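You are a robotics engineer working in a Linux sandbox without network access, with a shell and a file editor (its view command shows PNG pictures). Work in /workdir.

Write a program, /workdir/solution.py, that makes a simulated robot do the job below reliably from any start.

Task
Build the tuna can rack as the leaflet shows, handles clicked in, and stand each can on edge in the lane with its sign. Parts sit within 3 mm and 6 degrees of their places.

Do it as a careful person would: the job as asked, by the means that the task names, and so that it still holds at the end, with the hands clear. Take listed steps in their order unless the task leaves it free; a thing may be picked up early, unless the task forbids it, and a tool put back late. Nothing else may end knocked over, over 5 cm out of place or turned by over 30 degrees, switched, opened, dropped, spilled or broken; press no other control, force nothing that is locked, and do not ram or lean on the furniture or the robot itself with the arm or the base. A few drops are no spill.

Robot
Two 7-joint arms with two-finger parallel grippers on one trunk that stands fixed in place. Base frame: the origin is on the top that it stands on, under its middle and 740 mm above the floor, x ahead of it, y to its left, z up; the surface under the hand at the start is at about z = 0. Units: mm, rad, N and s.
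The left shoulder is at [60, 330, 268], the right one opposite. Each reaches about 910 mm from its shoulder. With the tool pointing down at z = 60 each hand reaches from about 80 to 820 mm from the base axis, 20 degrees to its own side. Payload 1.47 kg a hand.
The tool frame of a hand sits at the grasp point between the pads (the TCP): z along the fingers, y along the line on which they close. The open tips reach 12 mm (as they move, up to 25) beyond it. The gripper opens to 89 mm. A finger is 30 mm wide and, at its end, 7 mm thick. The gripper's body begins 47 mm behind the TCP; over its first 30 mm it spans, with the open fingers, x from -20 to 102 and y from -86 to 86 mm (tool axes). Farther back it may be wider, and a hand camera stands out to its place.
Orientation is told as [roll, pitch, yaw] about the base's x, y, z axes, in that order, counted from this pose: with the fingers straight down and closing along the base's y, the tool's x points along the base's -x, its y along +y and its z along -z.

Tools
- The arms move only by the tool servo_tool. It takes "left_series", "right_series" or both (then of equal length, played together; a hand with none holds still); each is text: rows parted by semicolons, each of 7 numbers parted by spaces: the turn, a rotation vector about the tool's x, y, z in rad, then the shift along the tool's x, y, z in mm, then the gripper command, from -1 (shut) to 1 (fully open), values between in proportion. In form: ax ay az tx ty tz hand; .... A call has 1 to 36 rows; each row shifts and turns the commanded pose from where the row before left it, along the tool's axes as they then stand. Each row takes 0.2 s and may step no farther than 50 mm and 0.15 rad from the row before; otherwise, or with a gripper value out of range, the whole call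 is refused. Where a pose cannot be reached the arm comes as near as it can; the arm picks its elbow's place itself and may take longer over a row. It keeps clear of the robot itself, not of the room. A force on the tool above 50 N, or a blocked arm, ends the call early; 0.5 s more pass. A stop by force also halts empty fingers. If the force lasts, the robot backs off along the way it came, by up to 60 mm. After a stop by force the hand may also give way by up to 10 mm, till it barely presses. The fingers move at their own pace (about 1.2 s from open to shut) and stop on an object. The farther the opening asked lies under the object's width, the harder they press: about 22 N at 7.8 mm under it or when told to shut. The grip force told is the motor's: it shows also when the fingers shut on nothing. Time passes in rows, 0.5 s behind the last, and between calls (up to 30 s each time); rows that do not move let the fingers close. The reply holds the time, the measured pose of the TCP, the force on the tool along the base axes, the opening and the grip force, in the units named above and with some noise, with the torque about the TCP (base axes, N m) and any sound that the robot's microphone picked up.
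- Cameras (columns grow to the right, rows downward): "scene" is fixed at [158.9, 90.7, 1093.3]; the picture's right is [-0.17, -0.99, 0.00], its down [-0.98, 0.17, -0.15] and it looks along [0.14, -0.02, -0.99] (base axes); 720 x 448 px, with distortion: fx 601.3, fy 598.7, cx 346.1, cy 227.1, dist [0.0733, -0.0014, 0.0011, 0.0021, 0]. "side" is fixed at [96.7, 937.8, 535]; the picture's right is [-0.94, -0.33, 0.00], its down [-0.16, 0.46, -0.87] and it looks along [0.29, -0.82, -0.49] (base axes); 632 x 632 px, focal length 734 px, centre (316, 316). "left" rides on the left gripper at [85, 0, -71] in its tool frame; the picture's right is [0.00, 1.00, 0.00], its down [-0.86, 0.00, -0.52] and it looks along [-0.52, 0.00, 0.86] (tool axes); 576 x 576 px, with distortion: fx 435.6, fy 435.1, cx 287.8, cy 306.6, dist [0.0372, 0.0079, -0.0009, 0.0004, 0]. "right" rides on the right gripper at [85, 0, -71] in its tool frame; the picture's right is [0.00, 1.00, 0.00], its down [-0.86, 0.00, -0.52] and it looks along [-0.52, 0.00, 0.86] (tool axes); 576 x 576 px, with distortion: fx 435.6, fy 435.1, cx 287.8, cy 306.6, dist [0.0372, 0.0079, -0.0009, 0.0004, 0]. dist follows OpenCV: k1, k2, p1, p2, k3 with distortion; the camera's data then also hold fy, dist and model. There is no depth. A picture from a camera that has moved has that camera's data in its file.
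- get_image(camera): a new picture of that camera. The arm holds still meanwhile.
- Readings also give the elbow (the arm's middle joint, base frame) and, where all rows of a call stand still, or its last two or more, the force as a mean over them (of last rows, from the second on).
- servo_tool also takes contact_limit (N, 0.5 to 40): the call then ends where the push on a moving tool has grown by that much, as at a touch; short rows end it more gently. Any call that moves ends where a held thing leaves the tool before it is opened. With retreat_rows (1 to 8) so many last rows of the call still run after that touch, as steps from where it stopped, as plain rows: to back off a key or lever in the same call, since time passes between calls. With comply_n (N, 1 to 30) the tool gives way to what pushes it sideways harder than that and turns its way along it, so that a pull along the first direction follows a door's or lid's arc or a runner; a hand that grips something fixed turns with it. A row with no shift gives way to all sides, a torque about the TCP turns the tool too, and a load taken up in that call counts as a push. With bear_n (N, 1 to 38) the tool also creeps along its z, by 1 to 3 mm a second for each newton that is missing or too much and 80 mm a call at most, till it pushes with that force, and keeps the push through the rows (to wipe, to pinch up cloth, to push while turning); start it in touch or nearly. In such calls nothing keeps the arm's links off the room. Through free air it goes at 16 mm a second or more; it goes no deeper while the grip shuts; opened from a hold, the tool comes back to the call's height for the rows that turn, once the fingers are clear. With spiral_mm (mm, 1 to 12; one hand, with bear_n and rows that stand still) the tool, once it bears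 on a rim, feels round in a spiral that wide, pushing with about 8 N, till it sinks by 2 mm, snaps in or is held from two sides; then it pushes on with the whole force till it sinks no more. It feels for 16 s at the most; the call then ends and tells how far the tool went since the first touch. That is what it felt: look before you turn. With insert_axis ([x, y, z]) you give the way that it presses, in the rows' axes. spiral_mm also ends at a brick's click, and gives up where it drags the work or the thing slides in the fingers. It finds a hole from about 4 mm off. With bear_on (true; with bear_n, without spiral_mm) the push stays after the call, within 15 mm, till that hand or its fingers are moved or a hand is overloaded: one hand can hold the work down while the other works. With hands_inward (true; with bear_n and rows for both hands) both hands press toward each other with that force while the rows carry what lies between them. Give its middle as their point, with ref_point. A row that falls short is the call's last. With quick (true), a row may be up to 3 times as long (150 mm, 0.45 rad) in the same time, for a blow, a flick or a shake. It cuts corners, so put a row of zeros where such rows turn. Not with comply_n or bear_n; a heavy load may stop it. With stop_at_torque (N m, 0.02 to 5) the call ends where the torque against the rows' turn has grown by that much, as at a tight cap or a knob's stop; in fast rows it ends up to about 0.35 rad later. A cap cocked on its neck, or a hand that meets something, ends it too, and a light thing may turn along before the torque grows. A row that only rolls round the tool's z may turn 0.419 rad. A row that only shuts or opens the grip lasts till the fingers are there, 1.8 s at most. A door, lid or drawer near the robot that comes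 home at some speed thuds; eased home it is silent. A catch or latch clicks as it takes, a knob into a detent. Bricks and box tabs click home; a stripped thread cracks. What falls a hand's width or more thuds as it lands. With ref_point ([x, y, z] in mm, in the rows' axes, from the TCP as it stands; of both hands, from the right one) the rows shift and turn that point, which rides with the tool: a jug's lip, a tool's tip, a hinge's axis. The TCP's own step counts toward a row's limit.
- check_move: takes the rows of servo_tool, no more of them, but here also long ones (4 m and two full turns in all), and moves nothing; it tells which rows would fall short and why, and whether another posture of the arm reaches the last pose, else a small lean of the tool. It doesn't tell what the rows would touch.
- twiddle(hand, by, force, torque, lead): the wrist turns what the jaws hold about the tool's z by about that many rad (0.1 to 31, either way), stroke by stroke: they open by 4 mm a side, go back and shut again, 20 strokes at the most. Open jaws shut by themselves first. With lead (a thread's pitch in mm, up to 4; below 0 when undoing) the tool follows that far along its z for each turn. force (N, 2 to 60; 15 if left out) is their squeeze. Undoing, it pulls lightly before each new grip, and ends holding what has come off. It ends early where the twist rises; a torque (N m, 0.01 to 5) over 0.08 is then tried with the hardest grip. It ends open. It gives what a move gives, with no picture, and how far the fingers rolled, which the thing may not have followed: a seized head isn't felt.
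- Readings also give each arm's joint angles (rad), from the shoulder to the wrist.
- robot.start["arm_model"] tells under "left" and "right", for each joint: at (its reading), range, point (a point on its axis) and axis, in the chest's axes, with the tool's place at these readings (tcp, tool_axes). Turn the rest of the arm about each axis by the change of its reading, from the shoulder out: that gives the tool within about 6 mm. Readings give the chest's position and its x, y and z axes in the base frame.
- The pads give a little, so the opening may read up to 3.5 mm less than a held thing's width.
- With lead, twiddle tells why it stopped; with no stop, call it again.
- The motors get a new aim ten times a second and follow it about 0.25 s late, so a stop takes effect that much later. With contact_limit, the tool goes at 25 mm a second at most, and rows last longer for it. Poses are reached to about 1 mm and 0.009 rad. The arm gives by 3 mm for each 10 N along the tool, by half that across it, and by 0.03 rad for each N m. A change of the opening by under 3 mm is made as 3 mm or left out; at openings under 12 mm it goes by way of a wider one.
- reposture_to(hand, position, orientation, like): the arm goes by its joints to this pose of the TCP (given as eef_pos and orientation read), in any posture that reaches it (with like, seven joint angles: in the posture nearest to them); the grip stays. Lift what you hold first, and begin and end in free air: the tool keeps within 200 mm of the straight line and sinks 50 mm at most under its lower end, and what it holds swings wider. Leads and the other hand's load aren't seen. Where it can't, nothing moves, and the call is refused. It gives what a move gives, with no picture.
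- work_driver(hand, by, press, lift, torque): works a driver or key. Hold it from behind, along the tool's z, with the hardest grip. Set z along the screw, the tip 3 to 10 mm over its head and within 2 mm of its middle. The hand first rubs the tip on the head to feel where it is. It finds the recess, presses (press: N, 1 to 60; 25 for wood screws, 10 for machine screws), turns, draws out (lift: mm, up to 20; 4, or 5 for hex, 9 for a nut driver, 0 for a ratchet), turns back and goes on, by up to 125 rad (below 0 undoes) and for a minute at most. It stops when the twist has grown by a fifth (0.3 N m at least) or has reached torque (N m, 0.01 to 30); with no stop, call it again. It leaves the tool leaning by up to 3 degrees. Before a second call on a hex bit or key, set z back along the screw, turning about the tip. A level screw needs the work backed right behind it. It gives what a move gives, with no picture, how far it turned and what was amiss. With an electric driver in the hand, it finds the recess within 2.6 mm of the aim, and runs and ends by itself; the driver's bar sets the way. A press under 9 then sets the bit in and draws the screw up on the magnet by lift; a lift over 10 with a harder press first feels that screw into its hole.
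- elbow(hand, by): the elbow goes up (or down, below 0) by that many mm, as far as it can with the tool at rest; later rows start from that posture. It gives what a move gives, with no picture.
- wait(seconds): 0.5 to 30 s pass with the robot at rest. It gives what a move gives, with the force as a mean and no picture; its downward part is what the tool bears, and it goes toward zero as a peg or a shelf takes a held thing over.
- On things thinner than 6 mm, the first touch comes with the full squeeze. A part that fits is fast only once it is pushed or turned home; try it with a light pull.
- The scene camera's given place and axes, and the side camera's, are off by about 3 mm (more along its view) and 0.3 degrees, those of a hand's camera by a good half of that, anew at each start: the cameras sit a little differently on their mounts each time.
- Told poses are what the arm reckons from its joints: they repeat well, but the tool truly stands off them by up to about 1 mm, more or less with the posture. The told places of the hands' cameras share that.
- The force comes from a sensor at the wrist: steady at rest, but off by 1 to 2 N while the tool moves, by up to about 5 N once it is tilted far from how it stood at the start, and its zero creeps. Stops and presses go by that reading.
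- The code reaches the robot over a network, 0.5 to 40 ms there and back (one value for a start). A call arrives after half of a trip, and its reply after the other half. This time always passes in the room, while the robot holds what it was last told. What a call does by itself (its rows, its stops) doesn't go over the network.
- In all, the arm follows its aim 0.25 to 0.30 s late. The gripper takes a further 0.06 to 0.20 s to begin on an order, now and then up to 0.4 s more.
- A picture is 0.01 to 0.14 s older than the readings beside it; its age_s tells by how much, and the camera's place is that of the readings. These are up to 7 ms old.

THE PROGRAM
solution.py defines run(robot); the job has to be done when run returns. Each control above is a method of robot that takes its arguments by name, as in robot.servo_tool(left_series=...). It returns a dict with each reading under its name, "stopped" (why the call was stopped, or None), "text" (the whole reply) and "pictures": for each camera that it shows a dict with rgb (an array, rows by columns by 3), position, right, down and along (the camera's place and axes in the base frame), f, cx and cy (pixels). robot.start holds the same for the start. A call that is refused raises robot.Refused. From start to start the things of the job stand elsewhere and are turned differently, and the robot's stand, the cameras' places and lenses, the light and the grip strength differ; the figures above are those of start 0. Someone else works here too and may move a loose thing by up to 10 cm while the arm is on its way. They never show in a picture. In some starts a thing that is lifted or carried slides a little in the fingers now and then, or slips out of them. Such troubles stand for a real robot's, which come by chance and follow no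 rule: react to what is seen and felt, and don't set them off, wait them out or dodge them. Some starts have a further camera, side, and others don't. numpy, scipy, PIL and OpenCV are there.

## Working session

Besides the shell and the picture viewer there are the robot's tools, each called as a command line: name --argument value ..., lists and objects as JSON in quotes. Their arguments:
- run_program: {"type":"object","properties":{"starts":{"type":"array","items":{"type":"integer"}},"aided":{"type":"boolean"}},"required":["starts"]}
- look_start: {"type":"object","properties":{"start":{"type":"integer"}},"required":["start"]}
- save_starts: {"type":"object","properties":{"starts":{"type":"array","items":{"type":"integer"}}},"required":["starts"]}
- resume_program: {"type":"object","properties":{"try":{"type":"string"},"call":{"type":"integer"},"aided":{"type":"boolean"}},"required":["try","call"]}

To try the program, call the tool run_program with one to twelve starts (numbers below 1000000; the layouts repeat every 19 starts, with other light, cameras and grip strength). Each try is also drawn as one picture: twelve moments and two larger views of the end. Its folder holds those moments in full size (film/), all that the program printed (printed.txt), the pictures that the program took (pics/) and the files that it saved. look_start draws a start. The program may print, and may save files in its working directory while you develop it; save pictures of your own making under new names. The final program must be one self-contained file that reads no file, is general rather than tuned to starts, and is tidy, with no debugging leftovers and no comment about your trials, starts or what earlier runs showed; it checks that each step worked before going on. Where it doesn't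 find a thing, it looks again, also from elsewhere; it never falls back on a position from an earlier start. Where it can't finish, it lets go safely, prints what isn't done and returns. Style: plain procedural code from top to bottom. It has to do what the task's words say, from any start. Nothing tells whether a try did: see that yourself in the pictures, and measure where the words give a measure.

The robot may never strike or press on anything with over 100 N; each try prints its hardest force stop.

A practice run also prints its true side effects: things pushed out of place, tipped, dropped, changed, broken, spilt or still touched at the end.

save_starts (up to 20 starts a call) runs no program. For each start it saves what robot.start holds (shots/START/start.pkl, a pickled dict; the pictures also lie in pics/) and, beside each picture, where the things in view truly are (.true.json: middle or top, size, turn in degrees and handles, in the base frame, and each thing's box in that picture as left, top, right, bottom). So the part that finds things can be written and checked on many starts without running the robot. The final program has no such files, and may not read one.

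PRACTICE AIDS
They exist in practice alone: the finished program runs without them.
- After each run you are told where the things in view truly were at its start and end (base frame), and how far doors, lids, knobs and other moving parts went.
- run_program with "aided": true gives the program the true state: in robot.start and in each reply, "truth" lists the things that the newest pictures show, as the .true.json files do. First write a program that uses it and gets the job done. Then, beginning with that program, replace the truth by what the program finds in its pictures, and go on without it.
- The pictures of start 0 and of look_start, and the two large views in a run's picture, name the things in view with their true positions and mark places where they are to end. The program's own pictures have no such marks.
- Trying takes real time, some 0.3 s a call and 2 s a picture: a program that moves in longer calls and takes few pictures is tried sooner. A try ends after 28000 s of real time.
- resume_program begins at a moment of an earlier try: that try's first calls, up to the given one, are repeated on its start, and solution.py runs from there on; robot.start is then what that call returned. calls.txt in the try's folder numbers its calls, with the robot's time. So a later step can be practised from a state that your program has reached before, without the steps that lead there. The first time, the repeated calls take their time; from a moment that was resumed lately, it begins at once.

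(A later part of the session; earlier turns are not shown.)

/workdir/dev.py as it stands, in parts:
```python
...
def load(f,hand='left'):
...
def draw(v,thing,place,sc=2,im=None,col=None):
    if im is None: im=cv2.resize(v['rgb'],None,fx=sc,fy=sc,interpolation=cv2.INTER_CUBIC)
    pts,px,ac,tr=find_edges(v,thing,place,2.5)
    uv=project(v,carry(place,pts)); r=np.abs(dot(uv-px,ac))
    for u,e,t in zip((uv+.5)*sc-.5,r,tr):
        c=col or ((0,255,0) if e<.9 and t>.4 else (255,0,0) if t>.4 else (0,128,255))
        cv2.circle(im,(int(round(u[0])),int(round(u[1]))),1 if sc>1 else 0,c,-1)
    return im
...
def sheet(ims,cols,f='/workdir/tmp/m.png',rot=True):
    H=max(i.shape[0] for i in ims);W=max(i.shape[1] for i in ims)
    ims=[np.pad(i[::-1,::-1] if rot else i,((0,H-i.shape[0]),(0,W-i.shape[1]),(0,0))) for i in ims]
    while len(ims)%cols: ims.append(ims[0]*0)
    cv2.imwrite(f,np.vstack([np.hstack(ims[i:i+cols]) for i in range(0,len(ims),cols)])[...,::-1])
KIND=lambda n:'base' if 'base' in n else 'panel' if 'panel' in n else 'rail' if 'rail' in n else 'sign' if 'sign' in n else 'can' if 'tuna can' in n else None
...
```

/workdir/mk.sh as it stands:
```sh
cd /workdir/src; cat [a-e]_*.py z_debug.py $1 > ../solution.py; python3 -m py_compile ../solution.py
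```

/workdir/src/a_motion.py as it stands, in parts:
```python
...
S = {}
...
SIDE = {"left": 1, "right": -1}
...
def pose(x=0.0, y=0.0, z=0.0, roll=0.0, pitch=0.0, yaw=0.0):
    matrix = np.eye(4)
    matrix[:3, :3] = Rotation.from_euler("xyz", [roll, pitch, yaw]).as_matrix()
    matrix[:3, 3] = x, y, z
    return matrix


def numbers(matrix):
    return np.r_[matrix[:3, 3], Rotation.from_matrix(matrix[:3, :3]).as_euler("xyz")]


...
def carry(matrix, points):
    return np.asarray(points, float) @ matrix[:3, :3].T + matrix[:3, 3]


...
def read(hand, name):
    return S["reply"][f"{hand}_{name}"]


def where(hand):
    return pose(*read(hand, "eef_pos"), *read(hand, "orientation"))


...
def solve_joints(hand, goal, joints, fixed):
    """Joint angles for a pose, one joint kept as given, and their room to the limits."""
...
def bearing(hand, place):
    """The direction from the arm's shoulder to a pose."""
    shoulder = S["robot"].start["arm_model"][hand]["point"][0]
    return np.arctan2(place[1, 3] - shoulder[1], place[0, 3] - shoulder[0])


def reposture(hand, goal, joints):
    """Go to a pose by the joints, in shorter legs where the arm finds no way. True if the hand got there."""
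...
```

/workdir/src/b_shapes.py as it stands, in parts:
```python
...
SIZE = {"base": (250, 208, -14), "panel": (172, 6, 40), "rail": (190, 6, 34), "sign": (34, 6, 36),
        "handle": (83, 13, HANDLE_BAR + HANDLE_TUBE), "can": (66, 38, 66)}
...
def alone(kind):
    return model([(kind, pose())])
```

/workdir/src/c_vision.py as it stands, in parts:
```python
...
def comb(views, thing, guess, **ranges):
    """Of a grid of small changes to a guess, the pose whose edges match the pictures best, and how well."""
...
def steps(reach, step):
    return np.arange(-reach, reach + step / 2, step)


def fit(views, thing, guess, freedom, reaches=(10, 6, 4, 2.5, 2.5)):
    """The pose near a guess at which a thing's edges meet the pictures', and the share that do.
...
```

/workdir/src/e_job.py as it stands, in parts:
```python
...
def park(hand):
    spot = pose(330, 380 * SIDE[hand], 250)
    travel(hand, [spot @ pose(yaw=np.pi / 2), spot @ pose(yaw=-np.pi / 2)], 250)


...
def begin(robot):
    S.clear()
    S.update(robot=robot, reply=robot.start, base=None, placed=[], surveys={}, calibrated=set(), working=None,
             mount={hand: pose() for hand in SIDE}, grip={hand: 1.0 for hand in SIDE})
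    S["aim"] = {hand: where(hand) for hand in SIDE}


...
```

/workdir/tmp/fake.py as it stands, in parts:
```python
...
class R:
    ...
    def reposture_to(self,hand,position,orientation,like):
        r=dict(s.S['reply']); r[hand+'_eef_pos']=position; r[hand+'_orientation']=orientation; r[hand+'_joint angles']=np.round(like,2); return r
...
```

View /workdir/tmp/m.png

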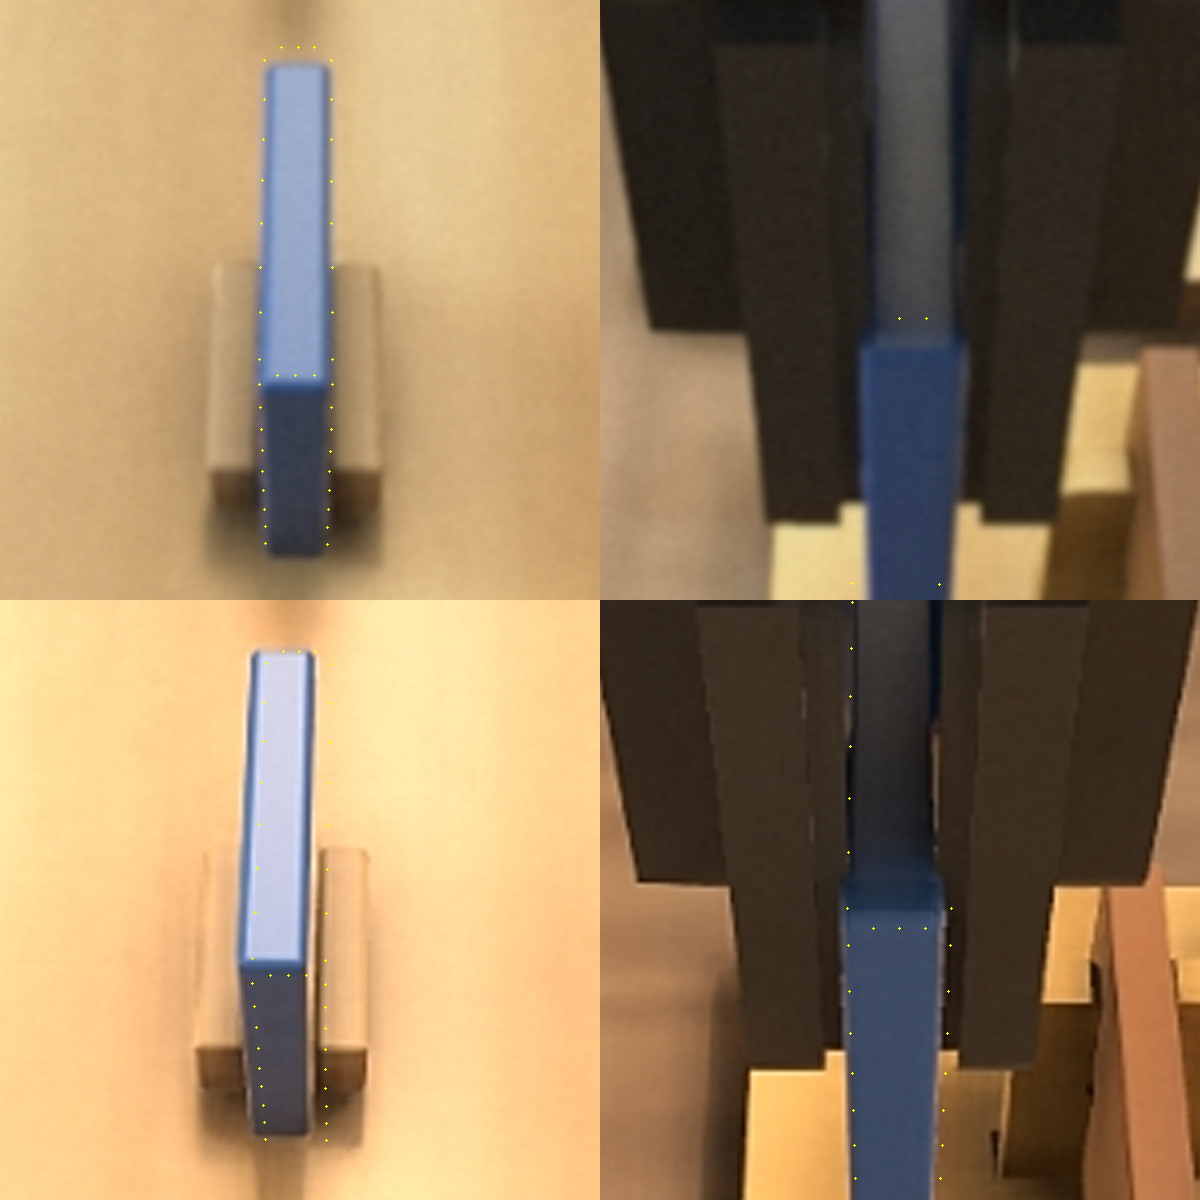

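```bash
cd /workdir; awk '/^PICK 8/,0' runs/013_start26/log.txt | grep -v "base .*share 0.[0-4]" | sed -e 's/off \[[^]]*\]//' -e "s/{'stopped.*//" | cut -c1-160 | head -62; grep mount runs/013_start2*/log.txt
```

```text
PICK 8 sign blue
   t321.6 l [370.8 96.4 170.0 | -3 3 1465]  F 0.5 -0.3 0.1 T 0.03 0.08 -0.01 w 19.7 0.1   
   t323.4 l rp [330.0 380.0 250.0 | 0 0 1571] [-0.178, -0.714, -0.003, 2.585, -0.003, 1.269, -1.752]  w 19.7 
   t324.5 l [329.8 380.1 250.1 | -2 -4 1568]  F 0.4 0.1 0.2 T -0.01 0.07 -0.01 w 19.7 0.1   
   t329.6 r rp [260.0 95.8 170.0 | 0 0 2179] [0.976, 0.072, 0.161, 2.131, -0.017, 0.944, 2.107]  w 88.8 
   t330.8 r [259.9 95.5 169.8 | 4 3 2180]  F 0.0 0.2 -0.2 T -0.03 -0.02 0.01 w 88.8 0.0   
  look v027 right pick sign
  base [261.3 98.5 11.1 | -5 -1 -104] moved [1.1 2.9 -3.0 | 0 -6 4] share 0.67 truth-est -1.1 -2.7 2.9 yaw -0.0 tilt 0
   t334.9 r [260.3 95.7 169.5 | 2 2 -2009]  F 0.2 0.1 -0.2 T -0.03 0.02 0.01 w 88.8 0.0   
  look v028 right pick sign
  base [260.7 97.4 11.5 | 2 0 -106] moved [0.6 1.7 -2.6 | 7 -5 2] share 0.65 truth-est -0.6 -1.5 2.5 yaw 0.1 tilt 0
   t339.0 r [259.8 95.8 170.4 | -1 -3 84]  F 0.2 0.2 -0.4 T -0.04 0.02 0.01 w 88.8 0.0   
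  look v029 right pick sign
  base [262.4 97.4 11.5 | -1 -2 -107] moved [2.3 1.9 -2.6 | 4 -7 1] share 0.70 truth-est -2.3 -1.6 2.5 yaw 0.1 tilt 0
  mount [0.4 0.4 -2.6 | -1 0 -0] base [261.5 97.8 13.9 | -1 -1 -105] misfit 1.38
   t339.9 r [259.8 95.8 170.3 | -1 -3 82]  F 0.2 0.2 -0.5 T -0.03 0.02 0.01 w 88.8 0.1   
   t344.4 r rp [373.4 -290.1 340.0 | 0 0 2020] [0.124, -0.548, 0.0, 2.224, 0.002, 1.471, 1.246]  w 88.8 
   t345.6 r [373.4 -290.5 339.7 | 3 -1 2021]  F 0.3 0.2 -0.2 T -0.03 0.04 0.01 w 88.8 0.1   
  look v030 right pick sign
   t349.2 r rp [286.6 -109.9 340.0 | 0 0 -1122] [0.778, -0.55, -0.003, 2.224, -0.003, 1.468, -1.243]  w 88.8 
   t350.4 r [286.7 -109.8 340.2 | 0 -2 -1126]  F 0.0 0.1 -0.4 T -0.02 -0.02 0.0 w 88.8 0.0   
  look v031 right pick sign
  found sign blue [222.7 -187.2 10.0 | 0 0 1589]
   t354.7 r rp [222.7 -187.2 200.0 | 0 0 1589] [-0.553, -0.621, 0.864, 2.485, -2.63, -1.148, -1.611]  w 88.8 
   t356.3 r [222.7 -187.0 101.2 | 3 -3 1590]  F -0.1 0.0 -0.2 T 0.0 -0.02 0.01 w 88.8 0.0   
  look v032 right pick sign
  sight sign [219.0 -186.6 10.0 | -0 -0 1542] moved [0.7 3.7 -0.0 | -0 -0 -47] share 0.52 truth-est -1.4 -1.1 0.0 yaw 1.7 tilt 0
   t357.7 r [218.5 -186.8 80.7 | -0 2 1543]  F 0.0 -0.1 -0.3 T 0.0 -0.01 0.0 w 24.0 0.1   
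   t358.5 r [218.5 -186.8 80.8 | -0 2 1543]  F 0.0 -0.1 -0.2 T 0.0 -0.01 0.0 w 24.0 0.0   
   t360.3 r [219.0 -186.8 51.1 | -0 2 1543]  F 0.2 0.1 -0.1 T -0.02 0.02 0.01 w 24.0 0.1 {'contact_limit': 6}  
   t361.6 r [218.5 -186.9 50.9 | 2 2 1545]  F -1.3 0.0 0.0 T -0.02 0.08 0.02 w 5.9 26.8   
   t362.6 r [218.6 -186.6 71.1 | -0 2 1543]  F 0.3 0.1 -0.4 T -0.02 0.03 0.0 w 5.9 27.3   
   t363.8 r [219.3 -186.6 169.9 | -0 2 1543]  F 0.4 0.0 -0.3 T 0.0 0.05 0.0 w 5.9 27.5   
   t365.6 r rp [197.7 14.1 170.0 | 0 0 3036] [-0.969, -0.529, 1.834, 1.965, -2.564, -1.103, -2.421]  w 5.9 
   t367.0 r [197.5 14.1 114.7 | 2 -2 3037]  F 0.0 0.1 -0.3 T -0.02 -0.01 0.01 w 5.9 27.2   
  look v033 right put sign
  held sign [-0.7 -0.7 -41.0 | 0 -1 1] moved [-1.1 -0.7 -0.1 | 0 -1 1] share 0.73 truth-est -1.7 -0.5 0.3 yaw -0.0 tilt 0
  base [259.6 95.5 13.9 | -20 2 -104] moved [-1.7 -2.4 -0.1 | -18 3 2] share 0.64 truth-est 0.4 0.6 0.1 yaw -0.1 tilt 0
   t367.9 r [194.9 10.7 114.8 | 2 -2 3037]  F 0.2 0.3 -0.1 T -0.05 0.02 0.01 w 5.9 27.4   
  INSERT sign
   t370.5 r  rel [2.0 0.0 14.1 | -2 -141 -0]  F 0.0 0.2 -0.4 T -0.04 0.0 0.01 w 5.9 27.0 {'contact_limit': 15}  
   t372.1 r  rel [2.3 -0.1 6.2 | -2 -141 -0]  F -0.1 0.3 -0.1 T -0.06 -0.03 0.01 w 5.9 26.8 {'contact_limit': 4}  
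   t373.3 r  rel [0.3 0.0 6.6 | -2 -146 2]  F -2.5 0.1 1.0 T -0.05 0.06 0.02 w 5.9 26.8   
   t376.8 r  rel [-0.8 0.3 2.5 | 2 1 2]  F 0.7 -1.1 -0.2 T -0.05 0.04 0.02 w 5.9 27.2 {'contact_limit': 10}  
   t378.2 r  rel [-0.5 -0.1 -2.9 | 2 1 2]  F 2.4 -1.0 2.1 T -0.06 -0.03 0.02 w 5.9 26.8 {'contact_limit': 8}  
   t378.9 r  rel [0.7 -0.5 0.2 | 0 1 2]  F 1.4 0.0 -0.5 T -0.07 -0.04 0.01 w 5.9 26.5   
   t380.1 r  rel [2.6 -0.1 13.6 | 0 -143 3]  F 0.2 0.2 -0.1 T -0.03 0.01 0.02 w 5.9 27.1 {'contact_limit': 15}  
   t381.4 r  rel [2.4 0.3 5.5 | 0 -143 2]  F 0.2 -0.2 -0.1 T 0.03 0.01 0.0 w 5.9 27.1 {'contact_limit': 4}  
   t382.6 r  rel [-0.1 0.8 5.9 | -2 -144 3]  F -2.2 1.3 0.6 T 0.03 0.04 0.02 w 5.9 27.2   
   t386.2 r  rel [-0.7 0.6 1.3 | -2 -1 1]  F -0.1 -0.3 -0.5 T -0.04 0.01 0.02 w 5.9 27.4 {'contact_limit': 10}  
   t387.5 r  rel [-0.2 0.3 -2.8 | -2 1 1]  F 2.1 -0.6 2.4 T -0.09 -0.03 0.03 w 5.9 27.3 {'contact_limit': 8}  
   t388.3 r  rel [1.0 0.9 0.0 | -4 1 1]  F 1.3 0.9 -0.8 T -0.05 -0.02 0.02 w 5.9 26.7   
   t389.4 r  rel [2.6 -0.1 13.6 | 0 -142 2]  F 0.7 -0.2 -0.3 T 0.02 0.08 0.01 w 5.9 27.4 {'contact_limit': 15}  
   t391.1 r  rel [2.6 -0.2 7.7 | 0 -141 2]  F 0.0 -0.3 0.4 T -0.03 -0.02 0.0 w 5.9 27.1 {'contact_limit': 4} TOUCH 
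   t391.9 r  rel [2.6 -0.5 11.6 | 0 -141 2]  F 0.0 -0.1 -0.1 T 0.0 -0.01 0.0 w 5.9 27.3   
   t392.7 r  rel [2.5 -0.0 13.7 | 0 -141 2]  F 0.1 0.3 -0.2 T -0.05 0.0 0.01 w 5.9 27.5 {'contact_limit': 15}  
   t394.2 r  rel [2.6 -0.1 6.0 | 0 -141 2]  F 0.3 0.0 -0.3 T -0.01 0.04 0.01 w 5.9 27.0 {'contact_limit': 4}  
   t395.4 r  rel [0.9 0.1 5.8 | 2 -146 2]  F -2.5 -0.3 0.0 T -0.04 0.07 0.0 w 5.9 26.4   
   t399.0 r  rel [0.2 0.4 1.8 | 4 -3 -0]  F 0.3 -1.1 0.3 T -0.05 -0.02 0.02 w 5.9 27.4 {'contact_limit': 10}  
   t400.3 r  rel [0.7 -0.3 -2.7 | 2 -3 -0]  F 2.7 -0.3 0.3 T -0.07 -0.02 0.02 w 5.9 27.0 {'contact_limit': 8}  
   t401.1 r  rel [1.1 0.2 0.1 | 2 -3 -0]  F 1.4 0.3 -0.9 T -0.01 -0.01 0.02 w 5.9 27.1   
   t402.2 r  rel [3.2 0.7 14.1 | -1 -148 3]  F 0.1 -0.1 -0.1 T 0.01 0.0 0.0 w 5.9 27.1 {'contact_limit': 15}  
runs/013_start20/log.txt:  mount [0.0 1.4 -0.7 | -3 1 0] base [287.9 116.9 13.9 | 1 -0 -1577] misfit 0.46
runs/013_start20/log.txt:  mount [1.3 0.7 1.1 | -0 0 -0] base [293.3 115.2 14.0 | -2 3 -1571] misfit 1.03
runs/013_start21/log.txt:  mount [-0.4 0.6 3.7 | -2 1 1] base [245.9 87.1 14.1 | -1 2 -1509] misfit 0.68
runs/013_start23/log.txt:  mount [1.7 -0.2 2.1 | 3 2 1] base [292.5 156.2 14.1 | -0 1 2991] misfit 0.52
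runs/013_start26/log.txt:  mount [-0.5 -0.2 -5.0 | 0 -1 -0] base [260.1 99.5 13.9 | 0 1 -96] misfit 0.41
runs/013_start26/log.txt:  mount [0.4 0.4 -2.6 | -1 0 -0] base [261.5 97.8 13.9 | -1 -1 -105] misfit 1.38
```

```bash
cd /workdir; python3 - <<'EOF'
import pickle,json,glob,numpy as np
for s in range(19):
    ts={}
    for f in glob.glob(f'shots/{s}/pics/*.true.json'):
        d=json.load(open(f)); d=d if isinstance(d,list) else d.get('things',d)
        for t in d: ts[(t['name'],tuple(np.round(t.get('centre',t.get('middle')))))]=t
    o=[]
    for (n,c),t in ts.items():
        if 'sign' in n: o.append(('R',round(np.hypot(c[0]-60,c[1]+330)),c[:2]))
        if 'rail' in n: o.append(('L',round(np.hypot(c[0]-60,c[1]-330)),c[:2]))
    b=[(c[:2],t['yaw']) for (n,c),t in ts.items() if 'base' in n]
    print(s,[min([x for x in o if x[0]==k],default=None) for k in 'LR'],b[:1])
EOF
cat > src/ex7.py <<'EOF'

def run(robot):
    begin(robot)
    def rp(h, g, q):
        x, y, z, *a = map(float, numbers(g))
        try: S['reply'] = robot.reposture_to(hand=h, position=[x,y,z], orientation=a, like=list(map(float,q))); S['aim'][h] = g; return True
        except robot.Refused: return False
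    for h, spots in (('right', [(215, -285), (200, -280), (185, -300), (215, -240)]), ('left', [(195, 430), (178, 414), (178, 370), (200, 340)])):
        for sg in (1, -1):
            def sol(g):
                sw = -SIDE[h] * bearing(h, g)
                return solve_joints(h, g, [sw + sg * .9, -.4, -sg * .9, 2.7, sg * 2.6, -.7, 0], 4)
            park(h)
            home = pose(300, 300 * SIDE[h], 200, yaw=np.pi / 2)
            ok = reposture(h, home, sol(home)[0]); out = []
            for x, y in spots:
                for yaw in (np.pi / 2, -np.pi / 2):
                    r = ''
                    for z in (200, 170):
                        g = pose(x, y, z, yaw=yaw); q, room = sol(g)
                        r += '.' if room < .06 else 'Y' if rp(h, g, q) else 'n'
                    if 'Y' in r:
                        t = robot.check_move(**{h + '_series': f'0 0 0 0 0 {where(h)[2,3]-48:.0f} 1'})['text']
                        r += '' if 'short' not in t or 'no row' in t.lower() else ':' + t[:150]
                    out.append(r)
            print(h, sg, ok, out)
        park(h)
    print(t)
EOF
sh mk.sh ex7.py
```

```text
0 [('L', 210, (np.float64(245.0), np.float64(430.0))), ('R', 210, (np.float64(265.0), np.float64(-285.0)))] [((np.float64(302.0), np.float64(104.0)), -19.0)]
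1 [('L', 168, (np.float64(195.0), np.float64(430.0))), ('R', 161, (np.float64(215.0), np.float64(-285.0)))] [((np.float64(288.0), np.float64(117.0)), -90.0)]
2 [('L', 168, (np.float64(195.0), np.float64(430.0))), ('R', 161, (np.float64(215.0), np.float64(-285.0)))] [((np.float64(246.0), np.float64(87.0)), -86.0)]
3 [('L', 193, (np.float64(248.0), np.float64(373.0))), ('R', 205, (np.float64(265.0), np.float64(-335.0)))] [((np.float64(286.0), np.float64(46.0)), -86.0)]
4 [('L', 238, (np.float64(245.0), np.float64(480.0))), ('R', 230, (np.float64(265.0), np.float64(-226.0)))] [((np.float64(293.0), np.float64(156.0)), 171.0)]
5 [('L', 168, (np.float64(195.0), np.float64(430.0))), ('R', 161, (np.float64(215.0), np.float64(-285.0)))] [((np.float64(246.0), np.float64(101.0)), -89.0)]
6 [('L', 164, (np.float64(193.0), np.float64(426.0))), ('R', 162, (np.float64(216.0), np.float64(-287.0)))] [((np.float64(312.0), np.float64(84.0)), -5.0)]
7 [('L', 145, (np.float64(178.0), np.float64(414.0))), ('R', 170, (np.float64(220.0), np.float64(-273.0)))] [((np.float64(260.0), np.float64(100.0)), -5.0)]
8 [('L', 210, (np.float64(245.0), np.float64(430.0))), ('R', 210, (np.float64(265.0), np.float64(-285.0)))] [((np.float64(342.0), np.float64(111.0)), -94.0)]
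9 [('L', 238, (np.float64(245.0), np.float64(480.0))), ('R', 217, (np.float64(247.0), np.float64(-219.0)))] [((np.float64(335.0), np.float64(152.0)), -90.0)]
10 [('L', 148, (np.float64(199.0), np.float64(382.0))), ('R', 155, (np.float64(215.0), np.float64(-335.0)))] [((np.float64(257.0), np.float64(49.0)), 160.0)]
11 [('L', 156, (np.float64(192.0), np.float64(413.0))), ('R', 164, (np.float64(218.0), np.float64(-286.0)))] [((np.float64(285.0), np.float64(100.0)), -90.0)]
12 [('L', 202, (np.float64(195.0), np.float64(480.0))), ('R', 182, (np.float64(215.0), np.float64(-235.0)))] [((np.float64(295.0), np.float64(150.0)), -88.0)]
13 [('L', 197, (np.float64(250.0), np.float64(383.0))), ('R', 181, (np.float64(241.0), np.float64(-321.0)))] [((np.float64(335.0), np.float64(50.0)), -90.0)]
14 [('L', 159, (np.float64(193.0), np.float64(418.0))), ('R', 158, (np.float64(213.0), np.float64(-289.0)))] [((np.float64(298.0), np.float64(98.0)), -88.0)]
15 [('L', 155, (np.float64(187.0), np.float64(418.0))), ('R', 156, (np.float64(210.0), np.float64(-286.0)))] [((np.float64(289.0), np.float64(88.0)), -94.0)]
16 [('L', 153, (np.float64(186.0), np.float64(416.0))), ('R', 161, (np.float64(215.0), np.float64(-285.0)))] [((np.float64(287.0), np.float64(98.0)), -92.0)]
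17 [('L', 192, (np.float64(245.0), np.float64(380.0))), ('R', 209, (np.float64(269.0), np.float64(-335.0)))] [((np.float64(366.0), np.float64(60.0)), -12.0)]
18 [('L', 171, (np.float64(196.0), np.float64(433.0))), ('R', 161, (np.float64(215.0), np.float64(-285.0)))] [((np.float64(243.0), np.float64(104.0)), 92.0)]
```

resume_program --try "013_start20" --call 1

```text
start 20: the program ran to its end; ended at 81 s after 77 calls; force stops 0; side effects: none; picture: runs/017_start20/film.png
truly, at the start (base frame, mm): can rack base middle [288.0, 117.0, 7.0], turned -90.0 degrees; lane panel middle [365.0, 510.0, 30.0], turned 0.0 degrees; lane panel middle [365.0, 465.0, 30.0], turned 0.0 degrees; lane panel middle [365.0, 420.0, 30.0], turned 0.0 degrees; lane panel middle [365.0, 375.0, 30.0], turned 0.0 degrees; cross rail middle [240.0, 430.0, 27.0], turned -90.0 degrees; cross rail middle [195.0, 430.0, 27.0], turned -90.0 degrees; brine sign middle [215.0, -200.0, 28.0], turned -90.0 degrees; brine tuna can middle [406.0, -285.0, 43.0], turned 180.0 degrees; brine tuna can middle [316.0, -115.0, 43.0], turned -180.0 degrees; oil sign middle [215.0, -285.0, 28.0], turned -90.0 degrees; oil tuna can middle [406.0, -115.0, 43.0], turned 180.0 degrees; oil tuna can middle [316.0, -200.0, 43.0], turned -180.0 degrees; chilli sign middle [215.0, -115.0, 28.0], turned -90.0 degrees; chilli tuna can middle [406.0, -200.0, 43.0], turned 180.0 degrees; chilli tuna can middle [316.0, -285.0, 43.0], turned -180.0 degrees
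truly, at the end (base frame, mm): can rack base middle [288.0, 117.0, 7.0], turned -90.0 degrees; lane panel middle [365.0, 510.0, 30.0], turned 0.0 degrees; lane panel middle [365.0, 465.0, 30.0], turned 0.0 degrees; lane panel middle [365.0, 420.0, 30.0], turned 0.0 degrees; lane panel middle [365.0, 375.0, 30.0], turned 0.0 degrees; cross rail middle [240.0, 430.0, 27.0], turned -90.0 degrees; cross rail middle [195.0, 430.0, 27.0], turned -90.0 degrees; brine sign middle [215.0, -200.0, 28.0], turned -90.0 degrees; brine tuna can middle [406.0, -285.0, 43.0], turned 180.0 degrees; brine tuna can middle [316.0, -115.0, 43.0], turned -180.0 degrees; oil sign middle [215.0, -285.0, 28.0], turned -90.0 degrees; oil tuna can middle [406.0, -115.0, 43.0], turned 180.0 degrees; oil tuna can middle [316.0, -200.0, 43.0], turned -180.0 degrees; chilli sign middle [215.0, -115.0, 28.0], turned -90.0 degrees; chilli tuna can middle [406.0, -200.0, 43.0], turned 180.0 degrees; chilli tuna can middle [316.0, -285.0, 43.0], turned -180.0 degrees
right 1 True ['YY', 'nY', 'nn', '..', 'nn', '..', 'YY', '..']
right -1 True ['nn', 'nn', 'nn', 'nn', 'nn', 'nn', 'nn', 'nn']
left 1 True ['YY', 'YY', 'YY', 'nY', 'nn', 'nn', 'nn', 'nn']
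left -1 True ['nn', '..', 'nn', '..', 'nn', '..', 'nn', 'nn']
every row is in reach
```

```bash
cd /workdir; cat > tmp/t6.py <<'EOF'
exec(open('/workdir/dev.py').read())
ims=[]
for f in sorted(glob.glob('runs/013_start2*/v*.pkl')):
    p=pickle.load(open(f,'rb'))
    if not p['tag'].startswith('put') or p['hand'][2,3]>160: continue
    kind=p['tag'].split()[1]; v=load(f[:-4]); th=alone(kind); held=p['held']
    if kind=='handle': continue
    ts=[t for t in v['truth'] if KIND(t['name'])==kind]
    t=min(ts,key=lambda t:norm(np.array(t['centre'])-v['hand'][:3,3]))
    tc=carry(inv(v['hand']),t['centre'])-[0,0,SIZE[kind][2]/2]
    a,sa=fit([v],th,v['hand']@held,[1,.5,.5,.002,.003,.004])
    g=v['hand']@held@pose(z=-4)
    g,sc=comb([v],th,g,x=steps(3,.75),y=steps(.6,.3),z=steps(6,1),pitch=steps(.06,.015))
    b,sb=fit([v],th,g,[2,.5,3,.004,.03,.004],(4,2.5,2.5))
    print(f[9:-4],kind,'true',tc.round(1),t['tilt'],'narrow',numbers(inv(v['hand'])@a)[[0,2]].round(1),'%.2f'%sa,'wide',(numbers(inv(v['hand'])@b)*[1,1,1,1e3,1e3,1e3]).round(1)[[0,2,4]],'%.2f'%sb)
    if f[9:-4] in('start23/v012','start23/v010'): ims.append(draw(v,th,b,2)[:,376:776])
    if f[9:-4] in('start20/v016',): ims.append(draw(v,th,b,2)[:,376:776])
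sheet(ims,3)
EOF
python3 tmp/t6.py
```

```text
start20/v008 panel true [  4.1  -0.3 -43.6] 0 narrow [  4.7 -44.1] 0.51 wide [  4.7 -44.3  -0.2] 0.55
start20/v010 panel true [  4.1   0.3 -44.3] 0 narrow [  4.7 -43.7] 0.63 wide [  4.7 -43.7  -2.6] 0.63
start20/v012 panel true [  3.2   0.4 -44.5] 0 narrow [  4. -44.] 0.58 wide [  4.1 -41.5 -13.9] 0.51
start20/v014 panel true [  4.5   0.4 -43.7] 0 narrow [  4.7 -43.2] 0.54 wide [  4.6 -43.1   6. ] 0.58
start20/v016 rail true [  7.7   0.  -38.1] 0 narrow [  6.4 -37.7] 0.53 wide [  4.7 -39.3  27.3] 0.55
start20/v018 rail true [  8.2  -0.2 -37.2] 0 narrow [  6.7 -37.7] 0.53 wide [  5.6 -36.  -24.8] 0.54
start20/v029 sign true [  1.1   0.6 -40. ] 0 narrow [ -1.  -41.3] 0.52 wide [  2.8 -44.2  -2.5] 0.85
start21/v008 panel true [  5.3   0.1 -44.5] 0 narrow [  4.8 -43.6] 0.46 wide [  4.8 -43.4   1.6] 0.49
start21/v010 panel true [  5.4   0.4 -43.9] 0 narrow [  4.9 -44. ] 0.51 wide [  4.9 -44.   -1.6] 0.51
start21/v012 panel true [  4.9  -0.3 -44.8] 0 narrow [  4.8 -44.3] 0.44 wide [  4.9 -44.   -1.6] 0.46
start21/v014 panel true [  4.8   0.2 -43.3] 0 narrow [  5.4 -43.1] 0.51 wide [  5.4 -42.8   2. ] 0.53
start21/v016 rail true [  6.    0.1 -37. ] 0 narrow [  7.2 -38. ] 0.40 wide [ 10.4 -38.5  -2.3] 0.39
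start21/v023 rail true [  6.4   0.5 -38.4] 0 narrow [  6.6 -37.8] 0.50 wide [  8.5 -36.1 -31.1] 0.54
start23/v008 panel true [  4.2  -0.4 -45.2] 0 narrow [  5.7 -43.8] 0.46 wide [  7.2 -51.    6.6] 0.51
start23/v010 panel true [  4.3  -0.4 -43. ] 0 narrow [  4.4 -43.7] 0.55 wide [  3.8 -47.7  29.8] 0.49
start23/v012 panel true [  3.5   0.2 -49.1] 1 narrow [  4.6 -43.8] 0.29 wide [  4.1 -45.8 -26.7] 0.43
start23/v013 panel true [  3.8   0.1 -48.9] 1 narrow [  3.7 -44. ] 0.37 wide [  3.7 -48.2  -4.1] 0.52
start23/v014 panel true [  3.6  -0.1 -49. ] 0 narrow [  3.8 -44.5] 0.35 wide [  4.  -49.2  -5.6] 0.50
start23/v015 panel true [  4.1   0.9 -49.2] 0 narrow [  3.7 -44.8] 0.40 wide [  3.8 -47.8  -9.4] 0.52
start26/v008 panel true [  5.    0.1 -43.6] 0 narrow [  5.2 -43.8] 0.46 wide [  5.5 -45.   -5.5] 0.46
start26/v010 panel true [  5.6   0.2 -43.9] 0 narrow [  5.2 -43.8] 0.49 wide [  3.9 -52.   61.8] 0.40
start26/v012 panel true [  5.3  -0.5 -43.3] 0 narrow [  5.2 -43.9] 0.47 wide [  3.5 -50.5  53.9] 0.43
start26/v014 panel true [  5.4  -0.  -43.6] 0 narrow [  5.3 -43.6] 0.50 wide [  4.5 -48.3  39. ] 0.49
start26/v016 rail true [  7.   -0.4 -38. ] 0 narrow [  7.1 -37.9] 0.57 wide [  5.1 -40.8  54.2] 0.48
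start26/v018 rail true [  6.4  -0.4 -37.7] 0 narrow [  7.1 -37.3] 0.37 wide [  4.9 -37.1  11.6] 0.61
start26/v033 sign true [ -2.4  -1.2 -40.7] 0 narrow [ -0.7 -41. ] 0.73 wide [ -2.6 -40.6  28.3] 0.78
start26/v034 sign true [ -2.9  -1.6 -41.2] 0 narrow [ -0.6 -41.1] 0.72 wide [ -0.8 -42.   18.8] 0.83
start26/v035 sign true [ -2.6  -1.3 -40.8] 1 narrow [ -0.2 -41.2] 0.71 wide [  0.9 -43.   10.1] 0.91
start26/v036 sign true [ -3.   -1.  -40.6] 0 narrow [ -0.5 -41.4] 0.72 wide [  0.6 -43.2  11.1] 0.92
```

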